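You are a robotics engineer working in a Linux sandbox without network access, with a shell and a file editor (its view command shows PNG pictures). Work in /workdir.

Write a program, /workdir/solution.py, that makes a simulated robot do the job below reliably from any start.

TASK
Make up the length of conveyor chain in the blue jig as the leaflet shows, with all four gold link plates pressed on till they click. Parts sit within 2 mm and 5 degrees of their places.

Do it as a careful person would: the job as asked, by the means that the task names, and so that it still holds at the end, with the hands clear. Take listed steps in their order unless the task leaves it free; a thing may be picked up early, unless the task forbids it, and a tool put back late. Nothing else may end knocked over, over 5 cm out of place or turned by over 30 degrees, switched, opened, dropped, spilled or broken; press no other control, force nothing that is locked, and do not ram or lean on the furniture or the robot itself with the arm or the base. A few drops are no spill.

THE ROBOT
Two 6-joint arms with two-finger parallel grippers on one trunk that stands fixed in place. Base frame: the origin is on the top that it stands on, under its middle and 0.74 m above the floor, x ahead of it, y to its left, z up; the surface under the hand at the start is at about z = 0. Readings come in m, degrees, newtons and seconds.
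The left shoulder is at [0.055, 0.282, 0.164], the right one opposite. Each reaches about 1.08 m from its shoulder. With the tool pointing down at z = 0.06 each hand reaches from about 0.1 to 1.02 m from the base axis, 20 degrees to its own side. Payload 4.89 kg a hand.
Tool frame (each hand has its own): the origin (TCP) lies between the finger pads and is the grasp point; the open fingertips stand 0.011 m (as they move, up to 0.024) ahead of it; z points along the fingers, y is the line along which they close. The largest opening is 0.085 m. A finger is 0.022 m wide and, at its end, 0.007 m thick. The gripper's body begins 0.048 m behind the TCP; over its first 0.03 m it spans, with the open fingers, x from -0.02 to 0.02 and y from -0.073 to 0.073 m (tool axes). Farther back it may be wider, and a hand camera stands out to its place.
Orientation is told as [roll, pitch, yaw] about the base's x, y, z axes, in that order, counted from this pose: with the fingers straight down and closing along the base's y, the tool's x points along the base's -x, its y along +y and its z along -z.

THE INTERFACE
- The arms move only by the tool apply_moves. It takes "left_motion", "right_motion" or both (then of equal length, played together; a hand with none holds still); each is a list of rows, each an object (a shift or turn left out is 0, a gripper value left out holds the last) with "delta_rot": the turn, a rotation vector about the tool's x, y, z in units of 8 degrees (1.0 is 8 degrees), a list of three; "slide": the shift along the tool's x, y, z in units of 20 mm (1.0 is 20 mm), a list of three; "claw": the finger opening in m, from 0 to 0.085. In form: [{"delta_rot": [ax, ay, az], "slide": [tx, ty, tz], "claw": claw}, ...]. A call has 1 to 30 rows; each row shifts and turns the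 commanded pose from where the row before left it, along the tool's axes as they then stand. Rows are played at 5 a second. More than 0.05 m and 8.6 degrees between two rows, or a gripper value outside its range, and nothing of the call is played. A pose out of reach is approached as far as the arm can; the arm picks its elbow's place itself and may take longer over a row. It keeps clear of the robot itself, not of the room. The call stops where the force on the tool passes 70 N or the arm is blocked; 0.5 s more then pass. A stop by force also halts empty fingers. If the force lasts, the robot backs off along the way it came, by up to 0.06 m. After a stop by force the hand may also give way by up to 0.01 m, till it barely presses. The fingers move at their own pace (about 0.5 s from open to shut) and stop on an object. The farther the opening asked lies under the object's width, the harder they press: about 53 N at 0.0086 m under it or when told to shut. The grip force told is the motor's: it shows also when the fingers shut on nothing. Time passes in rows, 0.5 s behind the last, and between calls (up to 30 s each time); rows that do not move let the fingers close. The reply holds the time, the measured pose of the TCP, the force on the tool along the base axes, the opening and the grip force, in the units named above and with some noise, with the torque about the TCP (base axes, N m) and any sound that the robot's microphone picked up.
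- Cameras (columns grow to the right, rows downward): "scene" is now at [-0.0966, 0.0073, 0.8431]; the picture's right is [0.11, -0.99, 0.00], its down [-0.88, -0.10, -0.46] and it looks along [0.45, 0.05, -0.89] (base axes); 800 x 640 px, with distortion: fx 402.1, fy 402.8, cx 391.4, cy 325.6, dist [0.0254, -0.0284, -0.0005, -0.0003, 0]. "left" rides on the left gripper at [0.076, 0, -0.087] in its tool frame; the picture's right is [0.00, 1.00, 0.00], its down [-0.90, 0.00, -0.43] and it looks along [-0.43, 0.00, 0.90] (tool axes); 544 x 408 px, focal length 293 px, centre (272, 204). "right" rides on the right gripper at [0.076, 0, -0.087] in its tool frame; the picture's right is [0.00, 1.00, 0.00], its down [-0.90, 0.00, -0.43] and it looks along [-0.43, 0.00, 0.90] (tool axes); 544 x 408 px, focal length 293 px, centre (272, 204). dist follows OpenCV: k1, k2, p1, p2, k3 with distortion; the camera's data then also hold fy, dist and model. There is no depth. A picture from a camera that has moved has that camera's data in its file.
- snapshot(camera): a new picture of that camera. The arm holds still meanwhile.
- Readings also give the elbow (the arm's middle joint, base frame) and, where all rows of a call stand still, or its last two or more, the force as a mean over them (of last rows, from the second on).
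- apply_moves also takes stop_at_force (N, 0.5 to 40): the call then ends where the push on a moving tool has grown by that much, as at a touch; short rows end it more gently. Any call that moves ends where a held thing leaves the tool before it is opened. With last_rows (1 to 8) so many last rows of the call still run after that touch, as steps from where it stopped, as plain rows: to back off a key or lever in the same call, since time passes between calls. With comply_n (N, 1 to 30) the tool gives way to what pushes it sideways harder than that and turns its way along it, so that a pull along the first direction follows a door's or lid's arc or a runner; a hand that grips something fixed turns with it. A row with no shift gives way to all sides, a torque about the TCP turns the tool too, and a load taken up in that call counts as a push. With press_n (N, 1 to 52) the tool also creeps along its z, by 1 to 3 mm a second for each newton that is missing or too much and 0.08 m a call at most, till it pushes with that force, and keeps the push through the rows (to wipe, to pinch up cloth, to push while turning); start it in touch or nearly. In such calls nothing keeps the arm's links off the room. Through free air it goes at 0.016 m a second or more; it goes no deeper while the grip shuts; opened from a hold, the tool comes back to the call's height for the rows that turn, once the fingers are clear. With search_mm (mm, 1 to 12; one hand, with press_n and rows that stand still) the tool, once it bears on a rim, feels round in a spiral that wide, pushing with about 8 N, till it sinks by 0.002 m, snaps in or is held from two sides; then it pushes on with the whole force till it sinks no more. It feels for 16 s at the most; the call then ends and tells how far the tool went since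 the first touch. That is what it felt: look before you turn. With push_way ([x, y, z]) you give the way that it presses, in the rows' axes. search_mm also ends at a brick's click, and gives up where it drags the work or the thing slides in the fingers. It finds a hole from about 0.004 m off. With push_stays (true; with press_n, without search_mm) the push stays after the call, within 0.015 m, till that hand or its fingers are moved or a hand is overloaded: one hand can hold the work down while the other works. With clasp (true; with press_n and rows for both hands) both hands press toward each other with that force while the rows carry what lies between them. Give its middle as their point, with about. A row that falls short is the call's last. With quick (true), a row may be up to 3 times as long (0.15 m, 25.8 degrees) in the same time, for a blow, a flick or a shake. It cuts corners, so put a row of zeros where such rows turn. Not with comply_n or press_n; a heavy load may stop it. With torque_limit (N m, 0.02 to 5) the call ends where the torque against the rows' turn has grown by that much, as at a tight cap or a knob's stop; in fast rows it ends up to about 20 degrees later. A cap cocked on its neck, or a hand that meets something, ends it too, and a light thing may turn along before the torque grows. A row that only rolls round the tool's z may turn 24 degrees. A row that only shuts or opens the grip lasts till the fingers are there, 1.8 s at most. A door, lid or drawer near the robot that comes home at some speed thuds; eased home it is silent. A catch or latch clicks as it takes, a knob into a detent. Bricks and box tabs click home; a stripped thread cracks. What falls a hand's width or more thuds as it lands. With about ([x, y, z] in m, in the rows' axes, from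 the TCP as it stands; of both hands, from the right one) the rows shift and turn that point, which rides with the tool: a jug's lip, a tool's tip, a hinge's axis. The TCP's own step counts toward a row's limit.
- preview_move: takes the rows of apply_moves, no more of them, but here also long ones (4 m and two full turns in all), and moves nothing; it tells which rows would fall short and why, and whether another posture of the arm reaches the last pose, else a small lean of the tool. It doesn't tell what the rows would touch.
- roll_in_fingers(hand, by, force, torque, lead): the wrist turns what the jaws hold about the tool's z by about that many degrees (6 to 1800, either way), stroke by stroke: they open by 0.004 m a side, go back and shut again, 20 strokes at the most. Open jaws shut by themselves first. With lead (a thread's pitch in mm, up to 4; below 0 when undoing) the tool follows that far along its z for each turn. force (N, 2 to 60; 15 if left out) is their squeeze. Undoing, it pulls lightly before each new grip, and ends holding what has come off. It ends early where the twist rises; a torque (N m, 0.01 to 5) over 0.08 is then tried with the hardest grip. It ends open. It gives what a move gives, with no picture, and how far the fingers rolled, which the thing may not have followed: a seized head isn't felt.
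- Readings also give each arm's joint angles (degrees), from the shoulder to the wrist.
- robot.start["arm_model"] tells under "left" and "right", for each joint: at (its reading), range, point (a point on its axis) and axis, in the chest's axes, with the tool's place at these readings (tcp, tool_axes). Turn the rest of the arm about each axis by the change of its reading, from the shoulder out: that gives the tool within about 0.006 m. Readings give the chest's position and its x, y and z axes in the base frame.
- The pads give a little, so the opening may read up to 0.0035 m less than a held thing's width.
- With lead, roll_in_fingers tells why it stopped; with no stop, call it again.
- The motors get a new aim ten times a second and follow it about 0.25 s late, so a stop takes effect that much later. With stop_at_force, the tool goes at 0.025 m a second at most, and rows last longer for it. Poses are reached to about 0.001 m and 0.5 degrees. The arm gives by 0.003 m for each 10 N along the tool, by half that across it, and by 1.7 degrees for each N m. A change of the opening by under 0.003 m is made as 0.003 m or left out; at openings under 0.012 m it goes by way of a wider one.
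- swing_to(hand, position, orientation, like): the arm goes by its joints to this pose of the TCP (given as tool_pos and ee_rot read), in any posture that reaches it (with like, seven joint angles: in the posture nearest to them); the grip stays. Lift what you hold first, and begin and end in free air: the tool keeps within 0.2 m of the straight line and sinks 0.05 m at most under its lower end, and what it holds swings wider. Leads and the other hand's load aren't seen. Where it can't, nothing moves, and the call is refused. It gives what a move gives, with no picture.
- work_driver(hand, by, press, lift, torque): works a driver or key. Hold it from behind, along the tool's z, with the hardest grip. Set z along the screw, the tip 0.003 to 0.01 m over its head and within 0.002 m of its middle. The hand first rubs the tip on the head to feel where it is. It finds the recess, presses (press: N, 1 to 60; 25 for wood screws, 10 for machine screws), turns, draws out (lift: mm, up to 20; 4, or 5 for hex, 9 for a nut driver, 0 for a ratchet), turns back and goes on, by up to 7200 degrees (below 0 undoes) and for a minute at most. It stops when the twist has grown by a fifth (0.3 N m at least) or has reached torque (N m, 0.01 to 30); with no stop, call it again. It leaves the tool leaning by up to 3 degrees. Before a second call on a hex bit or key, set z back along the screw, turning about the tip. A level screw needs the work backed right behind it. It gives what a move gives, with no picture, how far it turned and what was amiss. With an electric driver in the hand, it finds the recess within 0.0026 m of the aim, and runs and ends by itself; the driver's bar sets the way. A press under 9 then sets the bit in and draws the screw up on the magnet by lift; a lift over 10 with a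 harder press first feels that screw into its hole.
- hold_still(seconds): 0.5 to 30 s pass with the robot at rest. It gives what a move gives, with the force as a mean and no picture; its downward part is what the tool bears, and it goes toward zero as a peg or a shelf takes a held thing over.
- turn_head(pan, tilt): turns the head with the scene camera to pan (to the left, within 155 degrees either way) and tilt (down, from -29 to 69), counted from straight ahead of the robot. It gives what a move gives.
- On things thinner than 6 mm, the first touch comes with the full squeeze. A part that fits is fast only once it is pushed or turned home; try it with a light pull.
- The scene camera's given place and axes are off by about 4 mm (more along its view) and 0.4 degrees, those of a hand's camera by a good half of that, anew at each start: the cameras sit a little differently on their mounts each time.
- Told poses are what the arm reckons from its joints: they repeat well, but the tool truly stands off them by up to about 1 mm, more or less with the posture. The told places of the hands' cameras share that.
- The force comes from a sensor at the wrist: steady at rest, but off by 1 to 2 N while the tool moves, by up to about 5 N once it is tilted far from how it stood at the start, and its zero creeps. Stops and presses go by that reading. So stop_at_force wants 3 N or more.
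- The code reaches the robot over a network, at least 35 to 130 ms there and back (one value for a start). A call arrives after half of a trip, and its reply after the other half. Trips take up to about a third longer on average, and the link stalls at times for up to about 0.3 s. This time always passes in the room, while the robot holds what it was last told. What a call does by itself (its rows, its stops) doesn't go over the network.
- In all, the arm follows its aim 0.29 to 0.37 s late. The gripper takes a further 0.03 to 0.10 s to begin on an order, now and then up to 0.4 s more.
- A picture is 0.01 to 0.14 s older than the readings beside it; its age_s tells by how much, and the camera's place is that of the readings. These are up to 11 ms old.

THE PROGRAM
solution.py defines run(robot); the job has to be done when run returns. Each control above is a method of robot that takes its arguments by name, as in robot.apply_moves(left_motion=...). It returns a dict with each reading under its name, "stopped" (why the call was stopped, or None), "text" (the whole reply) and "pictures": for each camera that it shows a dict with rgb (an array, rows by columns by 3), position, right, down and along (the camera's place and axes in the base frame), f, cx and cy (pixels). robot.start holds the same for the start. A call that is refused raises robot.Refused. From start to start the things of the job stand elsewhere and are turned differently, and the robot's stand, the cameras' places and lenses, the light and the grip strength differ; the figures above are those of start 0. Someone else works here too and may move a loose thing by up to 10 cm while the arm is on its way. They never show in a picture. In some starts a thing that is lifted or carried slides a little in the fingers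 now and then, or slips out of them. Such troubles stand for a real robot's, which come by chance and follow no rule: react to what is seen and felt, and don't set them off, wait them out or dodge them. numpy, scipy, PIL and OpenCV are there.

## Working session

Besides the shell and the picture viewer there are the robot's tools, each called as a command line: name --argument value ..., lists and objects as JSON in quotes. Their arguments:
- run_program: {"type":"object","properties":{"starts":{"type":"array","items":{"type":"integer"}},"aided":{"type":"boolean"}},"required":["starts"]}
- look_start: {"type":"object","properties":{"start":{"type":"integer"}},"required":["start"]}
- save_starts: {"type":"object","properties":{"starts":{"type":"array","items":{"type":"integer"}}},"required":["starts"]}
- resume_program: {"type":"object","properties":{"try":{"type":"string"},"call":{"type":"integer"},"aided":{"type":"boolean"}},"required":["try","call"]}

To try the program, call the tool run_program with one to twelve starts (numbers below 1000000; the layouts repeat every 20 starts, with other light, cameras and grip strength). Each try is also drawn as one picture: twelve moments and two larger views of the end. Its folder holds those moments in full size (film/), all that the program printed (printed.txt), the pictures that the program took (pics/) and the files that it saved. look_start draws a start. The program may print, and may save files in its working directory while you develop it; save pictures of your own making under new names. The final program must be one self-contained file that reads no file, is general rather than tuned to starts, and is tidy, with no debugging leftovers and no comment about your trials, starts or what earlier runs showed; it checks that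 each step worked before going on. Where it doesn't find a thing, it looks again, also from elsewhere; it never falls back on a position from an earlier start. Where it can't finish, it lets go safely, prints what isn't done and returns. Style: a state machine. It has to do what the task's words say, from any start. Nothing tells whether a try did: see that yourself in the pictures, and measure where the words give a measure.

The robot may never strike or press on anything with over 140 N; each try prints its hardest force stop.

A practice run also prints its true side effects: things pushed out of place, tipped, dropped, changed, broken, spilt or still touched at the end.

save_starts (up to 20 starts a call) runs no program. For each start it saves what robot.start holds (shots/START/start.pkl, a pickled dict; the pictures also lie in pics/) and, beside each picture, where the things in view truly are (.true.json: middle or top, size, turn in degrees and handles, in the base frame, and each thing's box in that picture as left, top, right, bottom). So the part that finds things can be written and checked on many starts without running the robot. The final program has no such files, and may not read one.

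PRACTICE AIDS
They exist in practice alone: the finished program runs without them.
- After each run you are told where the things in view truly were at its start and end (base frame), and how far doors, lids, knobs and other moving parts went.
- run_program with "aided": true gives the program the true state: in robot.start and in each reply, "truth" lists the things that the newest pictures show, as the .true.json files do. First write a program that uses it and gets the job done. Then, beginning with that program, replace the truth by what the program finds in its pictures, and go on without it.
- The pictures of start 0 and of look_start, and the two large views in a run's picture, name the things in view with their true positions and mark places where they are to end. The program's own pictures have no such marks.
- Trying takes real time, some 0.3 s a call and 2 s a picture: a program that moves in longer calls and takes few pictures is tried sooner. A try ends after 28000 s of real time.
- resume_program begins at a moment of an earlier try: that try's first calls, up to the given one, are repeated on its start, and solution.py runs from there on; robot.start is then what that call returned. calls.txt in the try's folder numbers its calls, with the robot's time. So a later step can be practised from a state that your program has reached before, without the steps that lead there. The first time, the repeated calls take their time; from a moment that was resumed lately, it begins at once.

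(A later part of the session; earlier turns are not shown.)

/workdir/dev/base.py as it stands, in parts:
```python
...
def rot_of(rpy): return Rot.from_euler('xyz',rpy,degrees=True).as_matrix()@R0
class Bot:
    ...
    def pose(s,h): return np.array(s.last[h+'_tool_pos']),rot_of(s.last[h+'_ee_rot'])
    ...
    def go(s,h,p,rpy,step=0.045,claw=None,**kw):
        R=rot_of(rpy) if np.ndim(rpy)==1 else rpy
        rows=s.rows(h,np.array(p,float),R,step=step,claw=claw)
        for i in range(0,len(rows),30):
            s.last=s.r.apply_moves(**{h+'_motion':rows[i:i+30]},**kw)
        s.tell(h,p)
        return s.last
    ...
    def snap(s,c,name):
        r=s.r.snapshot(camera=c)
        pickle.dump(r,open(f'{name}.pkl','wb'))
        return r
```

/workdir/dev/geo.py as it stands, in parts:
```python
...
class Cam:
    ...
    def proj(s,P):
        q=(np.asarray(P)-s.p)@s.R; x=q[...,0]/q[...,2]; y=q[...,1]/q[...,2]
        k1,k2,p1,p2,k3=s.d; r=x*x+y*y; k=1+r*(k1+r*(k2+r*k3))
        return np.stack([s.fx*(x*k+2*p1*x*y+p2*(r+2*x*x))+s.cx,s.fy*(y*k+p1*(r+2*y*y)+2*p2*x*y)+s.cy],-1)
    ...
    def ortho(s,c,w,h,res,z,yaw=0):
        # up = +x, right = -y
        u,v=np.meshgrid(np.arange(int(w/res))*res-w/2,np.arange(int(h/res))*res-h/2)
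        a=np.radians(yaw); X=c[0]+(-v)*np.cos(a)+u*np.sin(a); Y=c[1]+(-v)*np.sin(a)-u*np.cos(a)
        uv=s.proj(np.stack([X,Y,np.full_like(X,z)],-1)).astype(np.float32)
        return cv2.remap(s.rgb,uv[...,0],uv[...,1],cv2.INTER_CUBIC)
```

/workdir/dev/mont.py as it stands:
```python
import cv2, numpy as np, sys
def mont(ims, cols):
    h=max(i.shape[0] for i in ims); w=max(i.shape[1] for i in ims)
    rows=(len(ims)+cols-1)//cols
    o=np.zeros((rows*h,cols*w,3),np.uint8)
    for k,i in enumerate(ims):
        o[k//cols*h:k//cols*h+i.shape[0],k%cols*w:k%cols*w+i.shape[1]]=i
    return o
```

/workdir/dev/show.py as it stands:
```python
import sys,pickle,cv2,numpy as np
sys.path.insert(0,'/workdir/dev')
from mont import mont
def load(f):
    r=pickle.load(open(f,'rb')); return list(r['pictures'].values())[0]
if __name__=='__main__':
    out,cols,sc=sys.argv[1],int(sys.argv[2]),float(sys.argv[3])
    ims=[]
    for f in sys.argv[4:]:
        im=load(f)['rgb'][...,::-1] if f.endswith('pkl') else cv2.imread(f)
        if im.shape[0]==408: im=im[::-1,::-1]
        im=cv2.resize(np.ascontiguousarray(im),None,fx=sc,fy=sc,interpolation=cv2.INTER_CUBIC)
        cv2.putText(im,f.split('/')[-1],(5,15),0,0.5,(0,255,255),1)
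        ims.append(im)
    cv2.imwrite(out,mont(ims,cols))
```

View /workdir/dev/a.png

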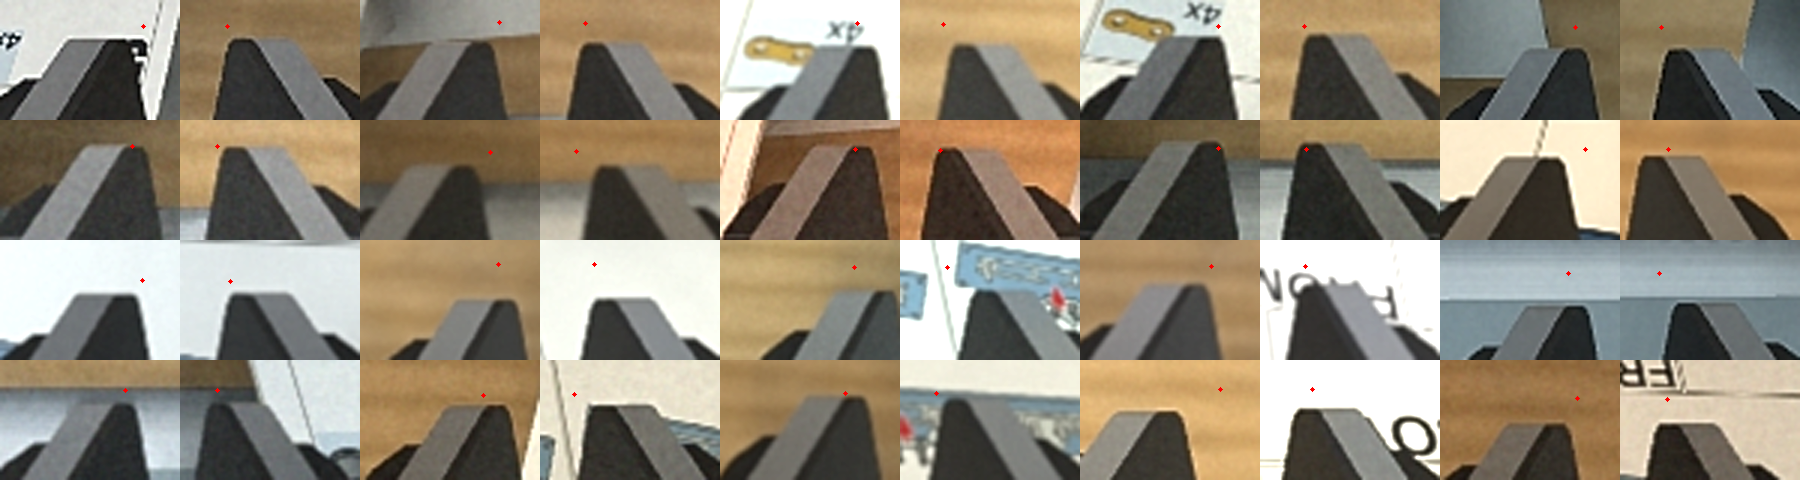

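```bash
cd /workdir; cat > dev/edge.py <<'E'
import numpy as np, cv2
from scipy.optimize import least_squares
from scipy.spatial.transform import Rotation as Rot
from geo import *
def line(a,b,n):
    a=np.array(a,float); b=np.array(b,float); t=np.linspace(0,1,n)[:,None]
    return np.hstack([a+(b-a)*t,np.tile((b-a)/np.linalg.norm(b-a),(n,1))])
def arc(c,r,n,a0=0,a1=360):
    a=np.radians(a0+(a1-a0)*(np.arange(n)+.5)/n); z=np.zeros(n)
    return np.c_[c[0]+r*np.cos(a),c[1]+r*np.sin(a),z+c[2],-np.sin(a),np.cos(a),z]
def search(img,uv,n,reach):
    s=np.arange(-reach-1,reach+1.01,0.25)
    m=(uv[:,None]+n[:,None]*s[None,:,None]).astype(np.float32)
    pr=cv2.remap(img,m[...,0],m[...,1],cv2.INTER_CUBIC,borderMode=cv2.BORDER_REPLICATE)
    g=np.linalg.norm(pr[:,4:]-pr[:,:-4],axis=2); s=s[2:-2]
    pk=(g[:,1:-1]>=g[:,2:])&(g[:,1:-1]>g[:,:-2])
    k=np.argmax(g[:,1:-1]*pk*np.exp(-0.5*(s[1:-1]/reach)**2),1)+1; i=np.arange(len(k))
    a,b,c=g[i,k-1],g[i,k],g[i,k+1]
    return s[k]+0.25*np.clip(0.5*(a-c)/np.minimum(a-2*b+c,-1e-6),-1,1), b*pk[i,k-1]
def fingermask():
    m=np.zeros((408,544),np.uint8)
    for sg in (1,-1):
        poly=np.array([[272-sg*x,y] for x,y in [(290,310),(190,290),(140,235),(92,235),(85,300),(120,420),(290,420)]])
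        cv2.fillPoly(m,[poly],1)
    m[392:]=1; m[:4]=1; m[:,:4]=1; m[:,-4:]=1
    return m
FM=fingermask()
def inview(uv):
    u=np.clip(np.round(uv).astype(int),0,[543,407]); return FM[u[:,1],u[:,0]]==0
E
cat > dev/ba_jig.py <<'E'
import sys; sys.path.insert(0,'/workdir/dev')
from edge import *; from show import load; from mont import mont
np.set_printoptions(precision=2,suppress=True,linewidth=160)
G=dict(x0=-40,x1=65,L=183,sx0=-30,sx1=55,sy=173,sr=5,sz=14.3,bw=3,bz=18,cr=11,cz=18,tr=3.5,tz=54,ro=19,rz=21,ry=155,bz0=13.5)
names=list(G)
def model(g):
    g=dict(zip(names,g)); E=[];N=[]
    def add(e,n=(0,0,0)): E.append(e); N.append(np.tile(n,(len(e),1)))
    z=g['bz0']
    add(line((g['x0'],-178,z),(g['x0'],178,z),40),(-1,0,0)); add(line((g['x1'],-178,z),(g['x1'],178,z),40),(1,0,0))
    for s in (-1,1):
        add(line((-36,s*g['L'],z),(61,s*g['L'],z),16),(0,s,0))
        for x in (g['sx0'],g['sx1']): add(arc((x,s*g['sy'],g['sz']),g['sr'],16))
        add(arc((0,s*142.875,g['cz']),g['cr'],24)); add(arc((0,s*142.875,g['tz']),g['tr'],16))
        for k in range(-2,3): add(line((-9,k*63.5+s*g['bw'],g['bz']),(9,k*63.5+s*g['bw'],g['bz']),8))
        for t in (-1,1): add(line((t*15.5,s*g['ry'],g['rz']),(t*17.5,s*g['ry'],g['rz']),3))
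    add(line((-g['ro'],-150,g['rz']),(-g['ro'],150,g['rz']),40),(-1,0,0))
    for a,b in ((-150,-48),(-16,78),(112,150)): add(line((g['ro'],a,g['rz']),(g['ro'],b,g['rz']),12),(1,0,0))
    E=np.vstack(E); return E[:,:3]/1000,E[:,3:],np.vstack(N)
cams=[Cam(load(f'runs/003_start20/jig{n}.pkl')) for n in range(17)]
imgs=[cv2.GaussianBlur(c.rgb.astype(np.float32),(0,0),0.7) for c in cams]
O=np.array([0.3095,0.0405,0])
def world(x,P): return O+x[:3]/1000+P@Rot.from_rotvec(np.radians(x[3:])).as_matrix().T
g=np.array(list(G.values()),float); X=np.zeros((len(cams),6))
for it,reach in enumerate([6,4,3,2,2,1.5,1.5]):
    P,T,N=model(g); obs=[]
    for c,im,x in zip(cams,imgs,X):
        W=world(x,P); uv=c.proj(W); t=c.proj(W+T*1e-4)-uv; n=t[:,::-1]*[1,-1]/np.linalg.norm(t,axis=1)[:,None]
        ok=inview(uv)&(((c.p-W)*N).sum(1)<=0)&((W-c.p)@c.R[:,2]>0.02)
        d,s=search(im,uv,n,reach); ok&=s>5
        obs.append((ok,(uv+n*d[:,None])[ok],n[ok]))
    def res(v):
        P=model(v[:len(g)])[0]; Xs=v[len(g):].reshape(-1,6)
        r=[((c.proj(world(x,P[ok]))-q)*n).sum(1) for c,x,(ok,q,n) in zip(cams,Xs,obs)]
        return np.concatenate(r+[(v[:len(g)]-list(G.values()))*(0.2 if it>1 else 20),Xs.ravel()*0.1,[(v[names.index('sz')]-14.3)*30]])
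    sol=least_squares(res,np.r_[g,X.ravel()],loss='cauchy',f_scale=max(0.3,reach/5),max_nfev=12)
    g=sol.x[:len(g)]; X=sol.x[len(g):].reshape(-1,6); print(it,np.median(abs(sol.fun)))
print({k:round(float(v),2) for k,v in zip(names,g)}); print(X)
pickle.dump((g,X,O),open('dev/ba_jig.pkl','wb'))
ims=[]
for k in (7,9,12,15):
    c=cams[k]; im=cv2.resize(cv2.convertScaleAbs(c.rgb[...,::-1],alpha=1.4),None,fx=2,fy=2,interpolation=cv2.INTER_CUBIC)
    for u in c.proj(world(X[k],model(g)[0]))[obs[k][0]]: cv2.circle(im,tuple(np.round(u*2+.5).astype(int)),1,(0,0,255),-1)
    ims.append(im[::-1,::-1])
cv2.imwrite('dev/a.png',mont(ims,2))
E
time python3 dev/ba_jig.py
```

```text
0 0.137697119275135
1 0.1229628287648645
2 0.1189937696240099
3 0.11330349822151883
4 0.11341692355097022
5 0.1093208085952158
6 0.10810084386067972
{'x0': -39.95, 'x1': 67.94, 'L': 184.92, 'sx0': -29.03, 'sx1': 57.1, 'sy': 174.03, 'sr': 5.0, 'sz': 14.3, 'bw': 2.93, 'bz': 17.54, 'cr': 11.15, 'cz': 18.0, 'tr': 3.79, 'tz': 54.18, 'ro': 19.15, 'rz': 20.86, 'ry': 155.48, 'bz0': 13.06}
[[ 0.08  0.24 -2.23 -0.14  0.11 -0.04]
 [-0.65  0.94 -2.01 -0.1   0.01 -0.05]
 [-1.64  0.18 -1.99  0.03 -0.14 -0.03]
 [-0.68  1.08 -2.05 -0.13  0.01 -0.07]
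 [ 0.24  0.27 -2.03 -0.15  0.14 -0.04]
 [-0.44 -0.76 -2.11 -0.04  0.14 -0.05]
 [-0.66 -0.7  -2.27 -0.11  0.14 -0.07]
 [ 0.48  0.19 -2.06 -0.12  0.13 -0.01]
 [-0.35  1.16 -2.38 -0.1  -0.09 -0.08]
 [-0.77  1.19 -2.09  0.   -0.03 -0.08]
 [ 0.09  0.18 -1.67 -0.23  0.13 -0.08]
 [-0.75 -0.74 -1.75 -0.03  0.15 -0.04]
 [-0.34  0.51 -1.19 -0.17  0.   -0.18]
 [-0.03  0.44 -1.66 -0.13 -0.01 -0.15]
 [ 0.08  0.76 -1.65 -0.05  0.1  -0.04]
 [-0.58  1.1  -2.16 -0.13 -0.03 -0.15]
 [-0.01  0.01 -2.05 -0.13  0.17 -0.02]]
real	0m12.089s
user	0m17.088s
sys	0m0.260s
```

View /workdir/dev/a.png

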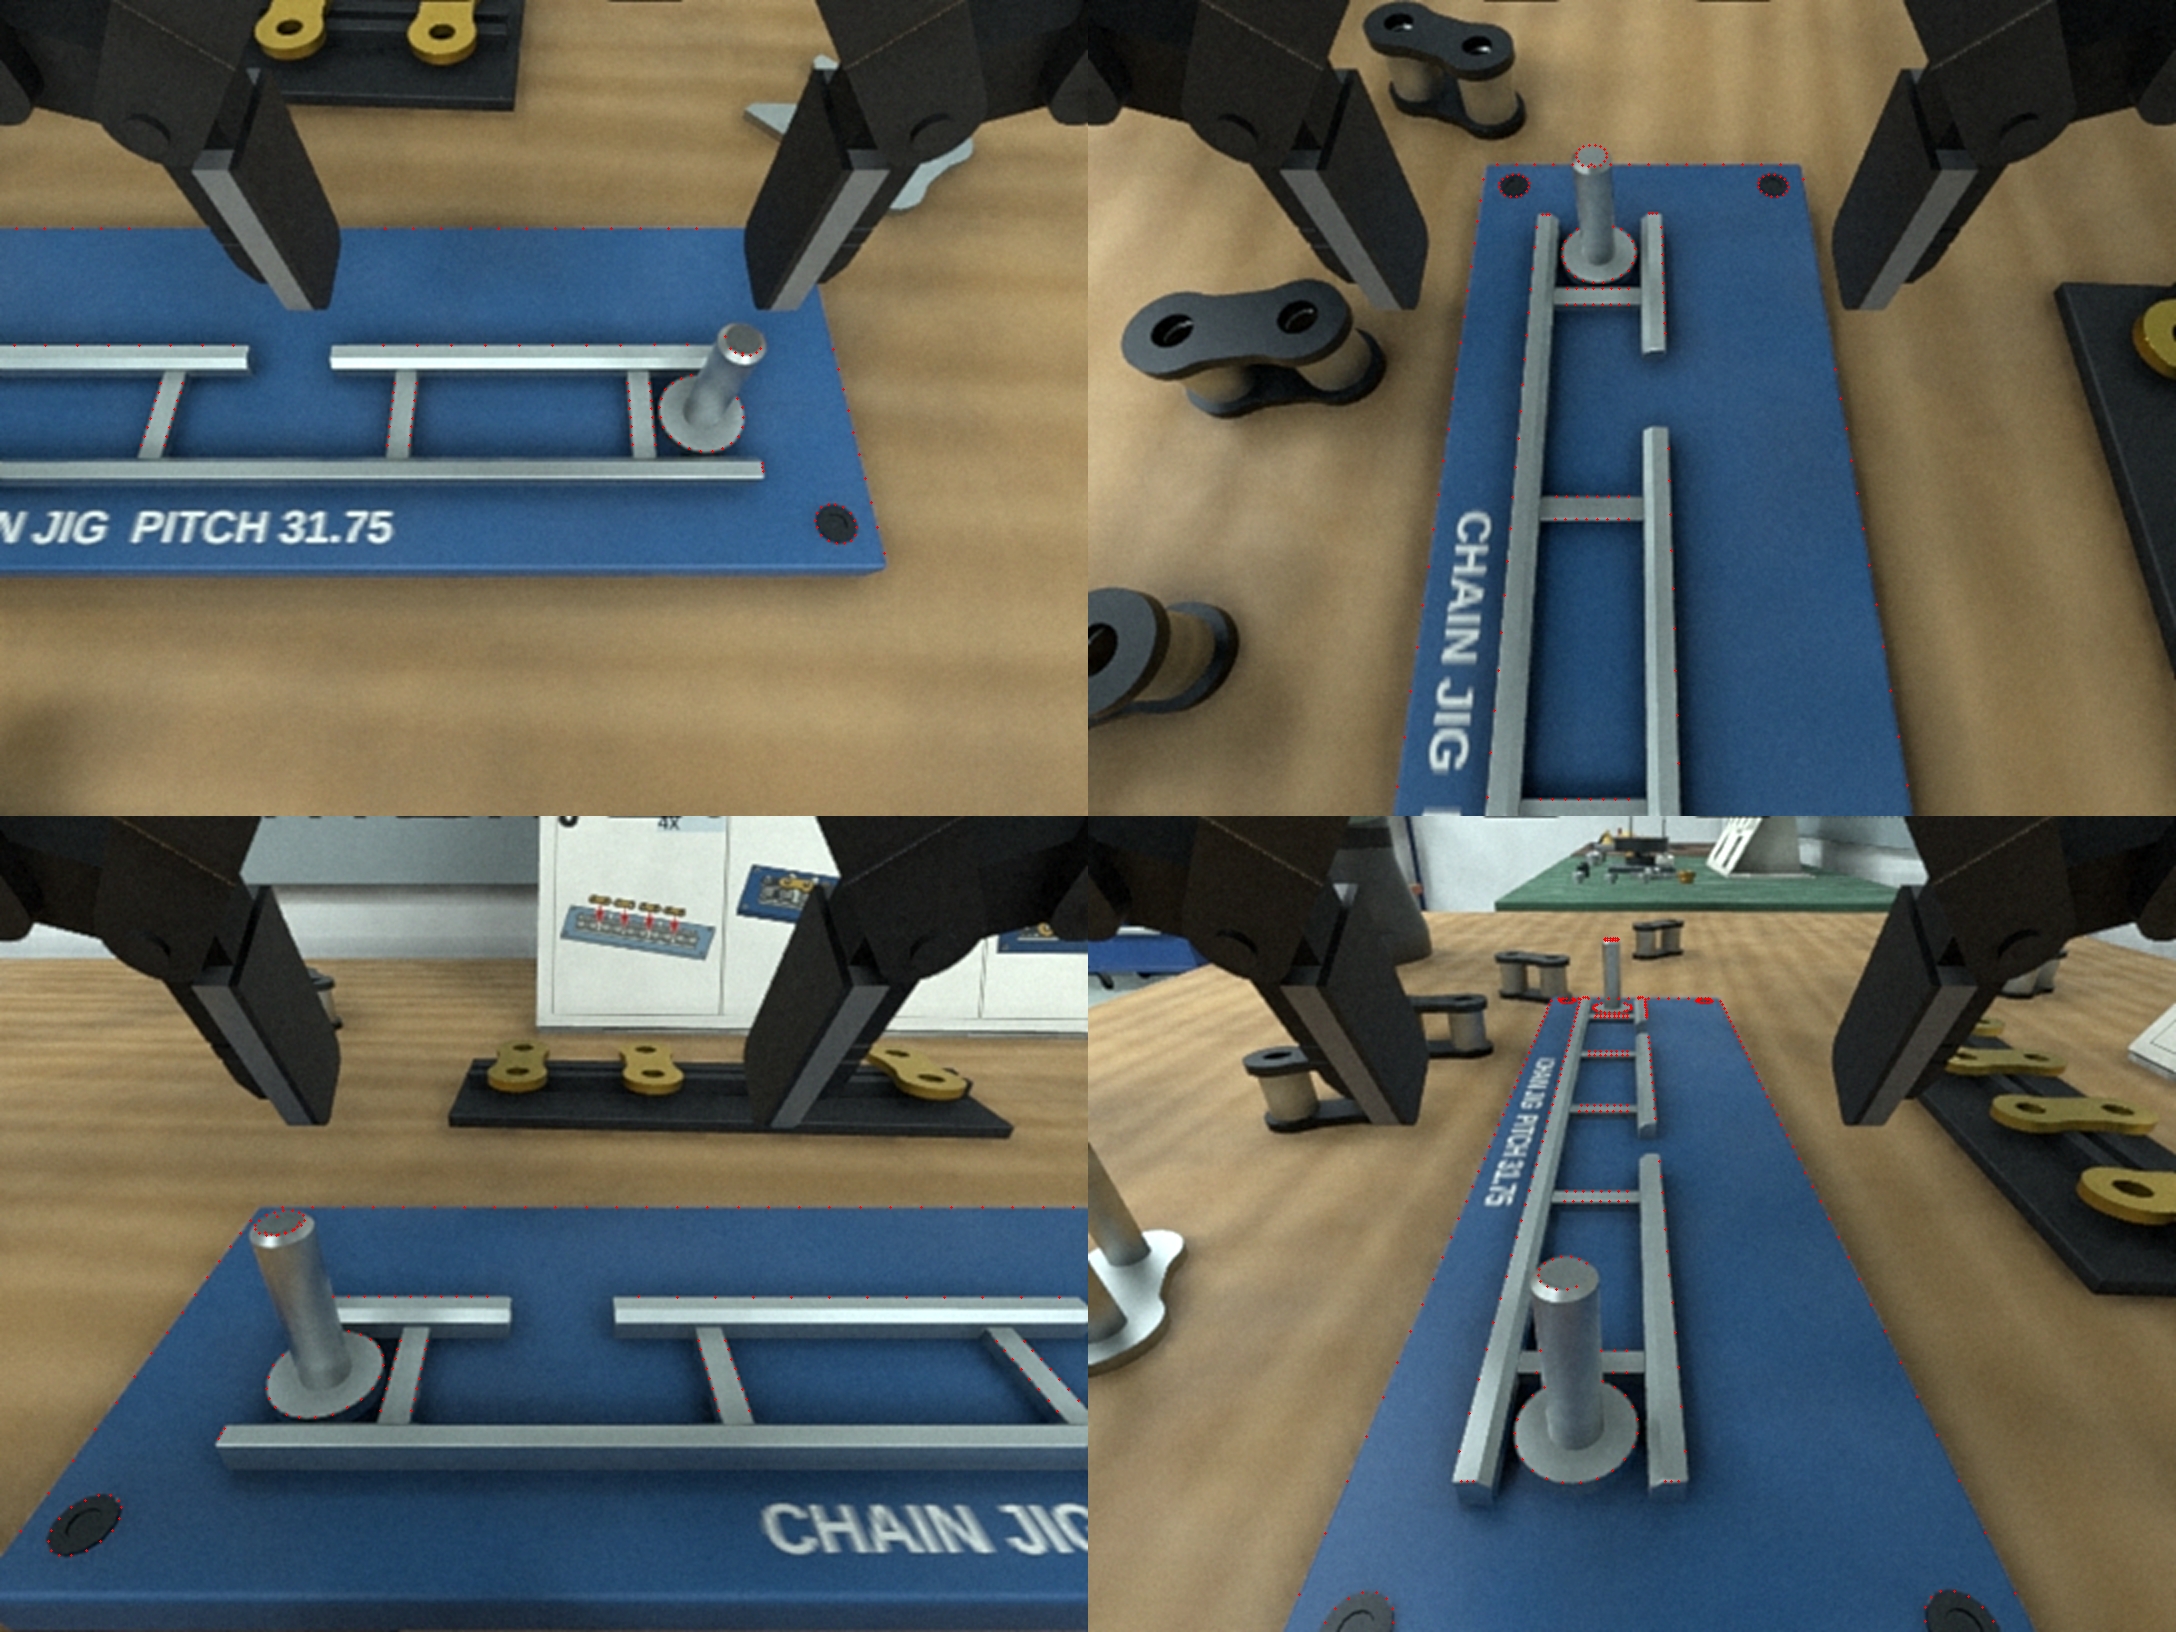

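```bash
cd /workdir; cat > dev/he.py <<'E'
import sys; sys.path.insert(0,'/workdir/dev')
from edge import *; from show import load; from mont import mont
np.set_printoptions(precision=2,suppress=True,linewidth=160)
g,X,O=pickle.load(open('dev/ba_jig.pkl','rb'))
cams=[Cam(load(f'runs/003_start20/jig{n}.pkl')) for n in range(17)]
def H(R,p): T=np.eye(4); T[:3,:3]=R; T[:3,3]=p; return T
def E(x): return H(Rot.from_rotvec(np.radians(x[3:])).as_matrix(),x[:3]/1000)
TC=[H(c.R,c.p) for c in cams]
CJ=[np.linalg.inv(T)@H(np.eye(3),O)@E(x) for T,x in zip(TC,X)]
def res(v,idx):
    r=[]
    for i in idx:
        D=np.linalg.inv(H(np.eye(3),O)@E(v[6:]))@TC[i]@E(v[:6])@CJ[i]
        r.append(np.r_[D[:3,3]*1000,np.degrees(Rot.from_matrix(D[:3,:3]).as_rotvec())*3])
    return np.array(r)
for idx in (range(17),range(12),[0,1,5],[0,1,2,5,13]):
    s=least_squares(lambda v:np.r_[res(v,idx).ravel(),v*0.02],np.zeros(12))
    print(list(idx),s.x)
    if len(idx)==17: print(res(s.x,range(17))); pickle.dump(s.x,open('dev/he.pkl','wb'))
E
python3 dev/he.py; python3 - <<'E'
import sys; sys.path.insert(0,'/workdir/dev')
from geo import *; from mont import mont; from show import load
x=pickle.load(open('/workdir/dev/he.pkl','rb'))
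ims=[]
def ort(f,c0,z,yaw,corr=True):
    c=Cam(load('/workdir/runs/003_start20/'+f+'.pkl'))
    if corr: c.p=c.p+c.R@x[:3]/1000; c.R=c.R@Rot.from_rotvec(np.radians(x[3:6])).as_matrix()
    r=0.00012
    im=cv2.convertScaleAbs(c.ortho(c0,0.08,0.09,r,z,yaw)[...,::-1],alpha=1.5)
    for k in range(-8,9):
        u=int((0.04-k*0.005)/r); cv2.line(im,(u,0),(u,15),(0,255,255)); cv2.putText(im,'%d'%(k*5),(u-12,28),0,.4,(0,255,255))
        v=int((0.045-k*0.005)/r); cv2.line(im,(0,v),(15,v),(0,255,255)); cv2.putText(im,'%d'%(k*5),(18,v+4),0,.4,(0,255,255))
    ims.append(im)
ort('car6',(0.433,-0.18),0.004,42); ort('car3',(0.433,-0.18),0.004,42); ort('pl1',(0.483,-0.024),0.018,87); ort('rol6',(0.615,0.288),0.029,126,False);ort('rol3',(0.615,0.288),0.029,126,False); ort('jig7',(0.185,-0.052),0.004,25)
ims.pop()
ort('jig6',(0.185,-0.052),0.004,25)
cv2.imwrite('/workdir/dev/a.png',mont(ims,3))
E
```

```text
[0, 1, 2, 3, 4, 5, 6, 7, 8, 9, 10, 11, 12, 13, 14, 15, 16] [-0.45 -1.05 -0.15 -0.04  0.13 -0.03 -0.67  0.21 -2.32 -0.06  0.05  0.02]
[[-0.14 -0.   -0.16  0.08  0.05  0.05]
 [ 0.05 -0.16  0.06  0.04  0.19  0.02]
 [-0.09 -0.15  0.07 -0.02 -0.37  0.08]
 [ 0.03 -0.02  0.02 -0.07  0.2  -0.04]
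 [ 0.03  0.02  0.03  0.05  0.16  0.05]
 [ 0.19 -0.09 -0.05 -0.07 -0.03  0.03]
 [-0.18 -0.03 -0.3  -0.27 -0.03 -0.02]
 [ 0.11 -0.09  0.18  0.15  0.12  0.14]
 [ 0.23  0.04 -0.21  0.01 -0.11 -0.05]
 [ 0.09  0.07 -0.08  0.33  0.07 -0.06]
 [ 0.01 -0.11  0.2  -0.18  0.13 -0.07]
 [ 0.01 -0.07  0.38 -0.03 -0.01  0.07]
 [-0.1   0.12  0.32 -0.17 -0.27 -0.23]
 [ 0.01  0.03 -0.06 -0.07 -0.3  -0.13]
 [-0.1   0.36  0.04  0.18  0.04  0.19]
 [-0.    0.22 -0.44 -0.07 -0.07 -0.15]
 [-0.17 -0.13  0.    0.11  0.23  0.11]]
[0, 1, 2, 3, 4, 5, 6, 7, 8, 9, 10, 11] [-0.4  -0.57 -1.17 -0.04  0.12 -0.04 -0.65  0.17 -1.19 -0.07  0.06  0.03]
[0, 1, 5] [-0.51 -0.39 -1.22 -0.03  0.13 -0.11 -0.6   0.1  -1.14 -0.07  0.08  0.1 ]
[0, 1, 2, 5, 13] [-0.43 -1.02 -0.18 -0.05  0.09  0.02 -0.66  0.13 -2.29 -0.06  0.01 -0.03]
```

View /workdir/dev/a.png

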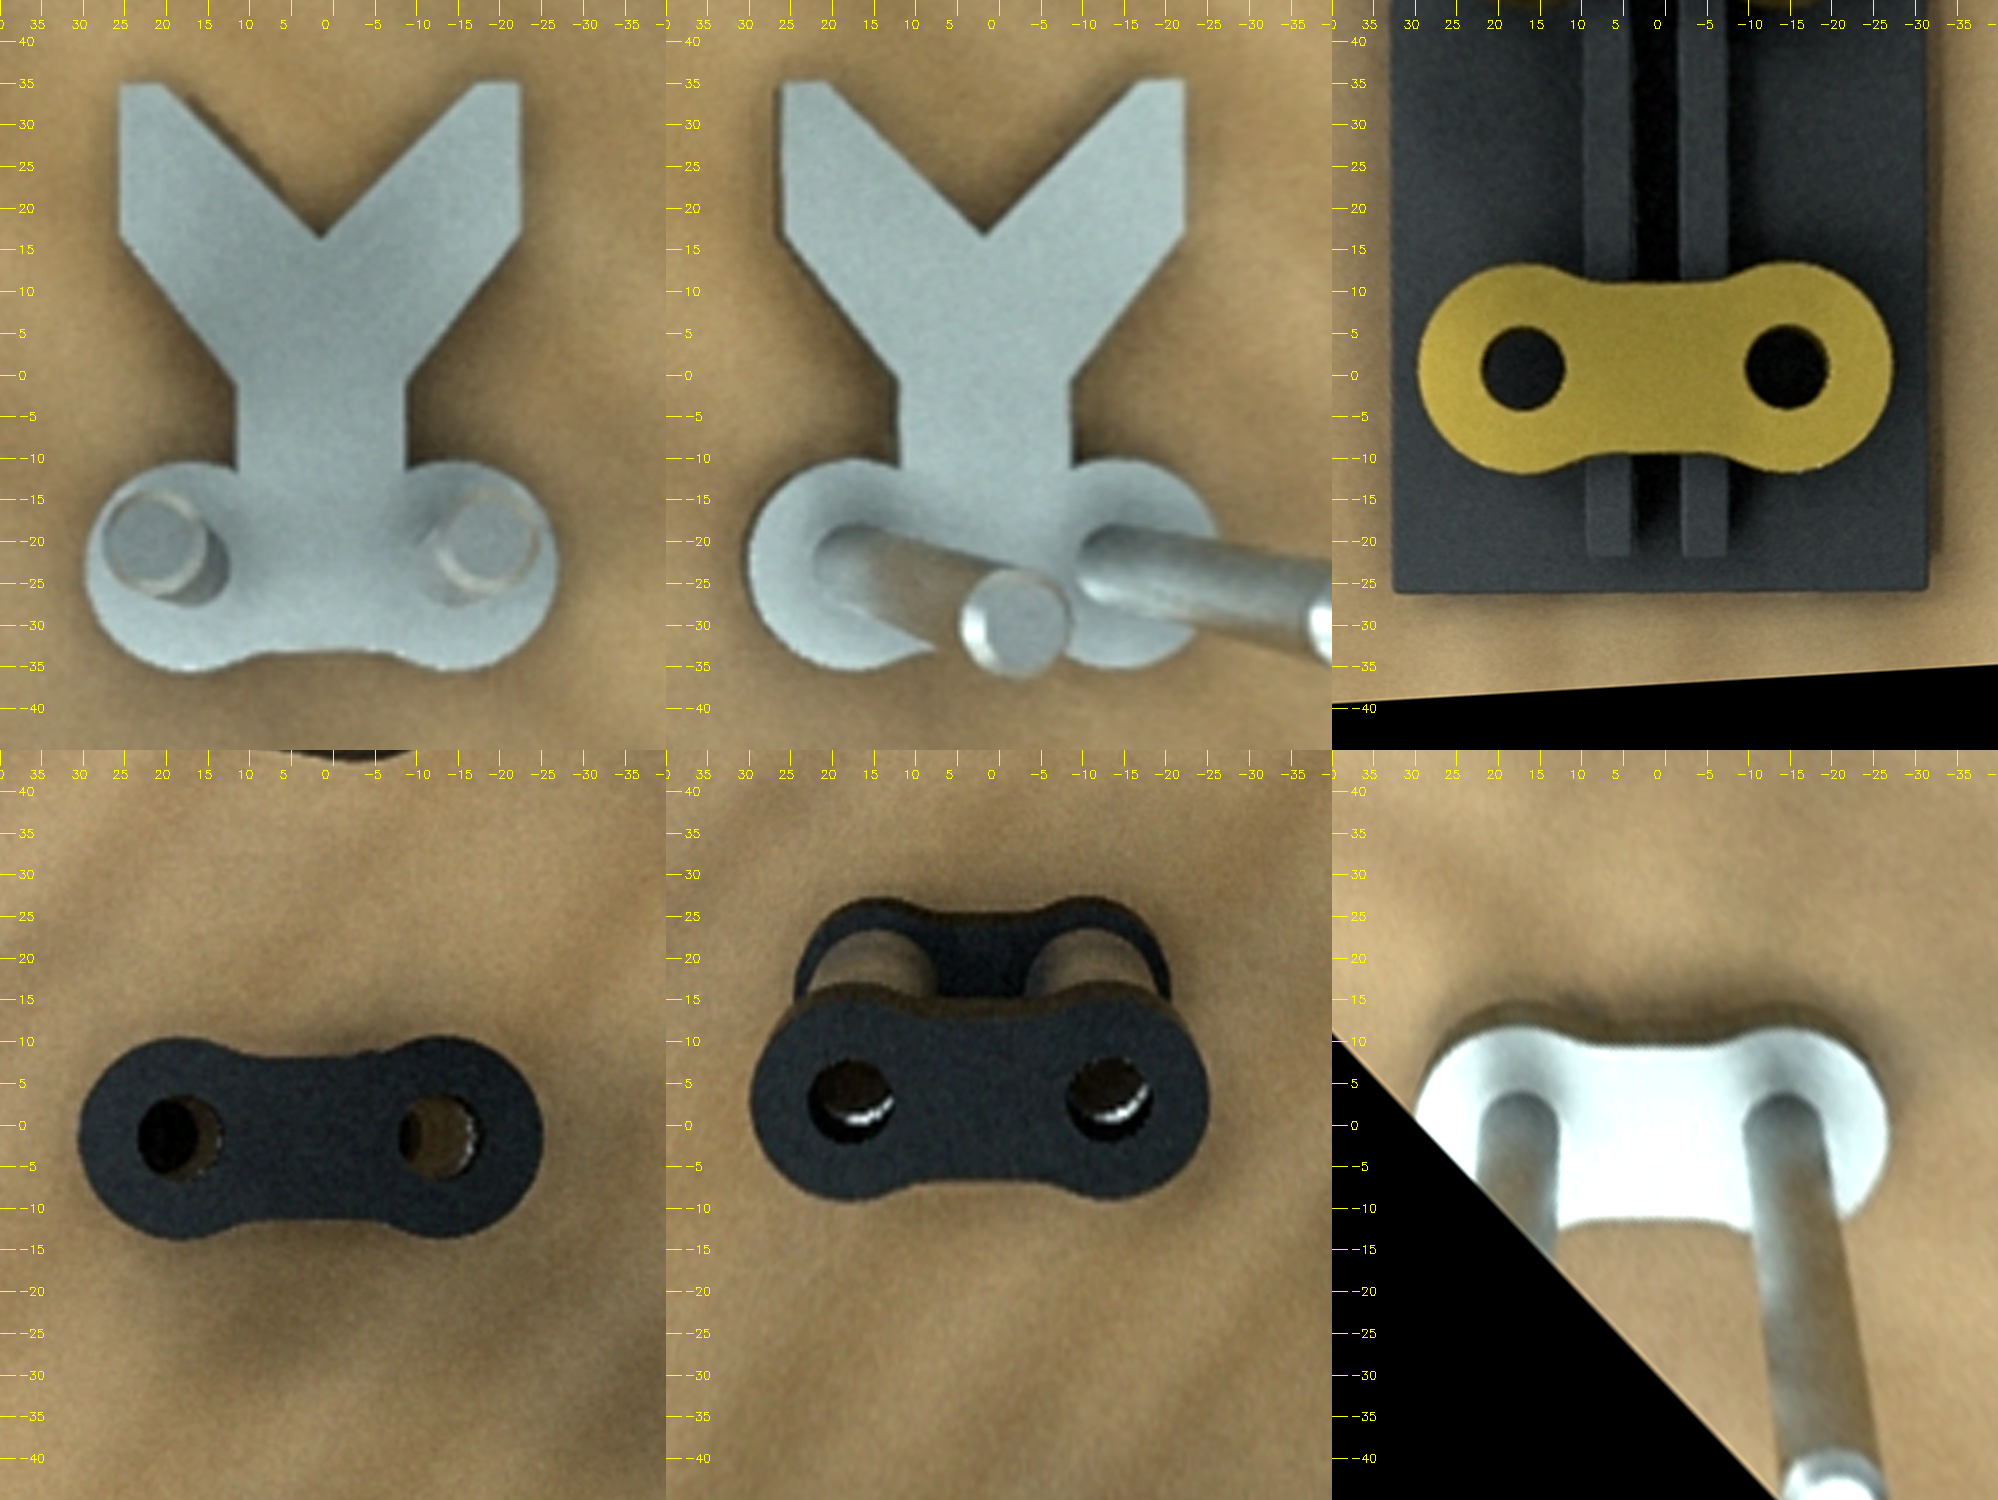

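```bash
cd /workdir; cat dev/base.py > solution.py; cat >> solution.py <<'E'
def run(robot):
    b=Bot(robot)
    def pv(h,p,rpy):
        p0,Ra=b.pose(h); R=rot_of(rpy)
        rv=Rot.from_matrix(Ra.T@R).as_rotvec()
        r=robot.preview_move(**{h+'_motion':[{'slide':list(Ra.T@(np.array(p)-p0)/0.02),'delta_rot':list(np.degrees(rv)/8)}]})
        print('PV',h,p,rpy,{k:v for k,v in r.items() if k!='pictures'})
    b.go('left',[0.40,0.55,0.3],[0,0,0])
    b.go('right',[0.45,-0.1,0.2],[0,0,0])
    for p in ([0.1,-0.04,0.03],[0.06,0.0,0.03],[0.057,0.2,0.03],[0.155,0.29,0.03],[0.23,0.408,0.03],[0.2,-0.25,0.03],[0.2,-0.3,0.03],[0.2,-0.35,0.03]):
        pv('right',p,[0,0,0])
    b.go('right',[0.3,-0.1,0.15],[0,0,90]);b.go('right',[0.3,-0.05,0.15],[0,0,180]); b.snap('right','post0')
    b.go('right',[0.25,-0.05,0.15],[0,-50,180]); b.snap('right','post1')
    b.go('right',[0.25,-0.05,0.25],[0,-75,180]); b.snap('right','post2')
    b.go('right',[0.3,-0.1,0.2],[0,0,180]); b.go('right',[0.3,-0.15,0.2],[0,0,120])
    b.go('right',[0.2,-0.15,0.2],[0,-55,140]); b.snap('right','post3')
    b.go('right',[0.35,-0.15,0.2],[0,0,90])
    b.go('left',[0.42,0.2,0.1],[0,0,0])
    b.go('right',[0.4,-0.05,0.15],[0,-60,90]); b.snap('right','hand0')
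    b.go('left',[0.42,0.2,0.1],[0,0,-90]); b.snap('right','hand1')
    b.go('right',[0.4,-0.15,0.2],[0,0,90]);b.go('right',[0.4,-0.3,0.25],[0,0,0])
    b.go('left',[0.40,0.45,0.25],[0,0,0])
    b.go('right',[0.4,-0.55,0.25],[0,0,-40]); b.go('left',[0.4,0.55,0.25],[0,0,40]); b.snap('scene','park0')
    b.go('right',[0.2,-0.75,0.25],[0,0,-80]); b.go('left',[0.2,0.75,0.25],[0,0,80]); b.snap('scene','park1')
    b.snap('right','side0'); b.snap('left','side1')
E
```

```text
(no output)
```

run_program --starts '[0]'

```text
start 0: the program ran to its end; ended at 51 s after 38 calls; force stops 0; side effects: none; picture: runs/004_start0/film.png
truly, at the start (base frame, m): roller link middle [0.195, 0.066, 0.014], turned 16.0 degrees; roller link middle [0.217, 0.149, 0.014], turned -173.0 degrees; roller link middle [0.615, 0.288, 0.014], turned 36.0 degrees; roller link middle [0.253, 0.268, 0.014], turned -24.0 degrees; roller link middle [0.347, 0.426, 0.014], turned 41.0 degrees; carrier link middle [0.433, -0.18, 0.02], turned -48.0 degrees; pin link middle [0.118, -0.201, 0.02], turned 69.0 degrees; carrier link middle [0.259, -0.345, 0.02], turned 175.0 degrees; pin link middle [0.185, -0.052, 0.02], turned -65.0 degrees; link plate middle [0.491, 0.15, 0.016], turned -3.0 degrees; link plate middle [0.489, 0.092, 0.016], turned -3.0 degrees; link plate middle [0.486, 0.034, 0.016], turned -3.0 degrees; link plate middle [0.483, -0.024, 0.016], turned -3.0 degrees; leaflet middle [0.677, -0.07, 0.133], turned -92.0 degrees; plate rest middle [0.487, 0.063, 0.007], turned -93.0 degrees
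truly, at the end (base frame, m): roller link middle [0.195, 0.066, 0.014], turned 16.0 degrees; roller link middle [0.217, 0.149, 0.014], turned -173.0 degrees; roller link middle [0.615, 0.288, 0.014], turned 36.0 degrees; roller link middle [0.253, 0.268, 0.014], turned -24.0 degrees; roller link middle [0.347, 0.426, 0.014], turned 41.0 degrees; carrier link middle [0.433, -0.18, 0.02], turned -48.0 degrees; pin link middle [0.118, -0.201, 0.02], turned 69.0 degrees; carrier link middle [0.259, -0.345, 0.02], turned 175.0 degrees; pin link middle [0.185, -0.052, 0.02], turned -65.0 degrees; link plate middle [0.491, 0.15, 0.016], turned -3.0 degrees; link plate middle [0.489, 0.092, 0.016], turned -3.0 degrees; link plate middle [0.486, 0.034, 0.016], turned -3.0 degrees; link plate middle [0.483, -0.024, 0.016], turned -3.0 degrees
-3.0] w 0.085 0.1 stop None [] [27.2, 21.5, 0.0, 91.3, 39.4, 63.6, -172.0]
t 17.3 right want [ 0.3 -0.1  0.2] at [0.2997, -0.0993, 0.2002] [0.1, -0.3, -179.9] F [-0.5, -0.3, -0.1] w 0.085 0.1 stop None [] [33.6, -12.1, 0.0, 122.5, 110.1, 89.9, -146.6]
t 19.6 right want [ 0.3  -0.15  0.2 ] at [0.3007, -0.1502, 0.2001] [-0.4, -0.2, 120.0] F [-0.7, 0.7, 0.5] w 0.085 0.0 stop None [] [26.4, -18.9, 0.0, 127.5, 109.0, 89.8, -93.6]
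t 21.9 right want [ 0.2  -0.15  0.2 ] at [0.1994, -0.1497, 0.1998] [0.5, -54.9, 139.9] F [1.2, -2.1, -1.6] w 0.085 0.1 stop None [] [2.0, -17.9, 0.0, 131.4, 66.7, 57.1, -152.7]
t 24.7 right want [ 0.35 -0.15  0.2 ] at [0.3507, -0.1499, 0.2001] [-0.2, 0.1, 89.8] F [-0.3, -0.1, 0.2] w 0.085 0.1 stop None [] [23.3, -12.8, 0.0, 123.2, 110.6, 90.2, -66.5]
t 27.4 left want [0.42 0.2  0.1 ] at [0.4201, 0.1995, 0.0999] [0.2, 0.1, 0.0] F [-0.2, 0.6, 0.2] w 0.085 0.1 stop None [] [13.0, -0.4, 0.0, 129.5, 128.9, 90.1, 13.0]
t 29.7 right want [ 0.4  -0.05  0.15] at [0.4003, -0.0505, 0.1501] [0.8, -60.0, 89.5] F [-0.9, -0.3, 0.9] w 0.085 0.1 stop None [] [4.3, 5.2, 0.0, 141.6, 153.5, 30.2, -81.8]
t 32.9 left want [0.42 0.2  0.1 ] at [0.4209, 0.1995, 0.0994] [0.1, 0.0, -90.2] F [0.0, 0.4, -0.3] w 0.085 0.0 stop None [] [13.0, -0.4, 0.0, 129.6, 129.3, 90.0, -77.2]
t 35.3 right want [ 0.4  -0.15  0.2 ] at [0.3988, -0.1499, 0.2002] [-0.2, 0.1, 89.8] F [-0.1, 0.6, -0.3] w 0.085 0.2 stop None [] [20.6, -7.2, 0.0, 118.7, 111.6, 90.2, -69.2]
t 38.4 right want [ 0.4  -0.3   0.25] at [0.4003, -0.2997, 0.2494] [0.3, -0.2, 0.1] F [-0.1, 0.3, -0.1] w 0.085 0.1 stop None [] [-2.5, -20.9, 0.0, 121.2, 100.4, 89.7, -2.7]
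t 41.5 left want [0.4  0.45 0.25] at [0.3989, 0.4507, 0.2496] [-0.4, -0.1, 0.0] F [-0.4, -0.4, -0.6] w 0.085 0.0 stop None [] [-28.7, -24.3, 0.0, 123.1, 98.7, 89.6, -28.7]
t 43.4 right want [ 0.4  -0.55  0.25] at [0.3988, -0.5499, 0.25] [0.1, 0.0, -40.1] F [-0.1, 0.4, 0.5] w 0.085 0.0 stop None [] [-42.8, -20.5, 0.0, 120.7, 100.2, 89.9, -2.7]
t 45.2 left want [0.4  0.55 0.25] at [0.4004, 0.5507, 0.2506] [0.0, 0.0, 40.3] F [0.0, -0.3, -0.2] w 0.085 0.1 stop None [] [-42.6, -20.1, 0.0, 120.5, 100.3, 90.0, -2.2]
t 47.5 right want [ 0.2  -0.75  0.25] at [0.1983, -0.7494, 0.2508] [0.2, 0.0, -80.3] F [-0.4, 0.2, -0.4] w 0.085 0.0 stop None [] [-89.4, -21.4, 0.0, 121.2, 99.7, 89.8, -9.1]
t 50.4 left want [0.2  0.75 0.25] at [0.2006, 0.749, 0.2504] [0.1, -0.1, 80.0] F [-0.3, 0.2, -0.8] w 0.085 0.0 stop None [] [-88.8, -21.3, 0.0, 121.3, 100.1, 90.1, -8.8]
```

```bash
cd /workdir; R=runs/004_start0; head -16 $R/printed.txt | cut -c1-700; python3 dev/show.py dev/a.png 4 0.9 $R/post{0,1,2,3}.pkl $R/hand{0,1}.pkl $R/side{0,1}.pkl;  python3 dev/show.py dev/b.png 2 1.2 $R/park{0,1}.pkl
```

```text
t 2.1 left want [0.4  0.55 0.3 ] at [0.3998, 0.5507, 0.3004] [-0.3, 0.0, 0.0] F [0.3, -0.3, 0.3] w 0.085 0.0 stop None [] [-42.7, -21.1, 0.0, 113.7, 92.5, 89.8, -42.8]
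t 3.6 right want [ 0.45 -0.1   0.2 ] at [0.4493, -0.1002, 0.1996] [0.0, -0.2, 0.0] F [0.6, 0.3, -0.5] w 0.085 0.2 stop None [] [24.0, 2.9, 0.0, 109.1, 112.2, 90.1, 24.0]
PV right [0.1, -0.04, 0.03] [0, 0, 0] {'stopped': None, 'text': 'every row is in reach', 'every row is in reach': ''}
PV right [0.06, 0.0, 0.03] [0, 0, 0] {'stopped': None, 'text': "right hand would fall short: row 1 (row 1: the arm would meet the robot's body; short by 0.048 m and 0.0 degrees; no clear posture reaches the last pose from here; it does with the tool turned by [-30.0, 0.0, 0.0] degrees about the base axes)", 'right hand would fall short': "row 1 (row 1: the arm would meet the robot's body; short by 0.048 m and 0.0 degrees; no clear posture reaches the last pose from here; it does with the tool turned by [-30.0, 0.0, 0.0] degrees about the base axes)"}
PV right [0.057, 0.2, 0.03] [0, 0, 0] {'stopped': None, 'text': 'every row is in reach', 'every row is in reach': ''}
PV right [0.155, 0.29, 0.03] [0, 0, 0] {'stopped': None, 'text': 'right hand would fall short: row 1 (row 1: the arm would meet the other arm; short by 0.125 m and 0.0 degrees; no clear posture reaches the last pose from here)', 'right hand would fall short': 'row 1 (row 1: the arm would meet the other arm; short by 0.125 m and 0.0 degrees; no clear posture reaches the last pose from here)'}
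PV right [0.23, 0.408, 0.03] [0, 0, 0] {'stopped': None, 'text': 'right hand would fall short: row 1 (row 1: the arm would meet the other arm; short by 0.193 m and 0.0 degrees; no clear posture reaches the last pose from here)', 'right hand would fall short': 'row 1 (row 1: the arm would meet the other arm; short by 0.193 m and 0.0 degrees; no clear posture reaches the last pose from here)'}
PV right [0.2, -0.25, 0.03] [0, 0, 0] {'stopped': None, 'text': "right hand would fall short: row 1 (row 1: the arm would meet the robot's body; short by 0.02 m and 0.0 degrees; no clear posture reaches the last pose from here; it does with the tool turned by [-15.0, 0.0, 0.0] degrees about the base axes)", 'right hand would fall short': "row 1 (row 1: the arm would meet the robot's body; short by 0.02 m and 0.0 degrees; no clear posture reaches the last pose from here; it does with the tool turned by [-15.0, 0.0, 0.0] degrees about the base axes)"}
PV right [0.2, -0.3, 0.03] [0, 0, 0] {'stopped': None, 'text': "right hand would fall short: row 1 (row 1: the arm would meet the robot's body; short by 0.051 m and 0.0 degrees; no clear posture reaches the last pose from here; it does with the tool turned by [-30.0, 0.0, 0.0] degrees about the base axes)", 'right hand would fall short': "row 1 (row 1: the arm would meet the robot's body; short by 0.051 m and 0.0 degrees; no clear posture reaches the last pose from here; it does with the tool turned by [-30.0, 0.0, 0.0] degrees about the base axes)"}
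PV right [0.2, -0.35, 0.03] [0, 0, 0] {'stopped': None, 'text': "right hand would fall short: row 1 (row 1: the arm would meet the robot's body; short by 0.083 m and 0.0 degrees; no clear posture reaches the last pose from here; it does with the tool turned by [-21.0, 21.0, 0.0] degrees about the base axes)", 'right hand would fall short': "row 1 (row 1: the arm would meet the robot's body; short by 0.083 m and 0.0 degrees; no clear posture reaches the last pose from here; it does with the tool turned by [-21.0, 21.0, 0.0] degrees about the base axes)"}
t 7.5 right want [ 0.3  -0.1   0.15] at [0.3004, -0.1001, 0.151] [-0.1, 0.0, 90.1] F [0.4, 0.2, -0.1] w 0.085 0.0 stop None [] [33.6, -8.9, 0.0, 128.0, 119.3, 90.1, -56.5]
t 10.6 right want [ 0.3  -0.05  0.15] at [0.3004, -0.0495, 0.1502] [0.2, -0.3, -180.0] F [-0.2, -0.5, 0.0] w 0.085 0.2 stop None [] [39.3, -2.3, 0.0, 122.3, 119.6, 90.0, -140.7]
t 12.8 right want [ 0.25 -0.05  0.15] at [0.2502, -0.0502, 0.1497] [-0.7, -49.8, -179.6] F [2.1, -1.2, -2.4] w 0.085 0.0 stop None [] [29.7, 13.7, 0.0, 106.8, 74.9, 67.4, -160.0]
t 14.4 right want [ 0.25 -0.05  0.25] at [0.2501, -0.0505, 0.2498] [1.4, -75.1, 178.4] F [2.2, -2.6, -3.0] w 0.085 0.1 stop None [] [27.2, 21.5, 0.0, 91.3, 39.4, 63.6, -172.0]
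t 17.3 right want [ 0.3 -0.1  0.2] at [0.2997, -0.0993, 0.2002] [0.1, -0.3, -179.9] F [-0.5, -0.3, -0.1] w 0.085 0.1 stop None [] [33.6, -12.1, 0.0, 122.5, 110.1, 89.9, -146.6]
t 19.6 right want [ 0.3  -0.15  0.2 ] at [0.3007, -0.1502, 0.2001] [-0.4, -0.2, 120.0] F [-0.7, 0.7, 0.5] w 0.085 0.0 stop None [] [26.4, -18.9, 0.0, 127.5, 109.0, 89.8, -93.6]
```

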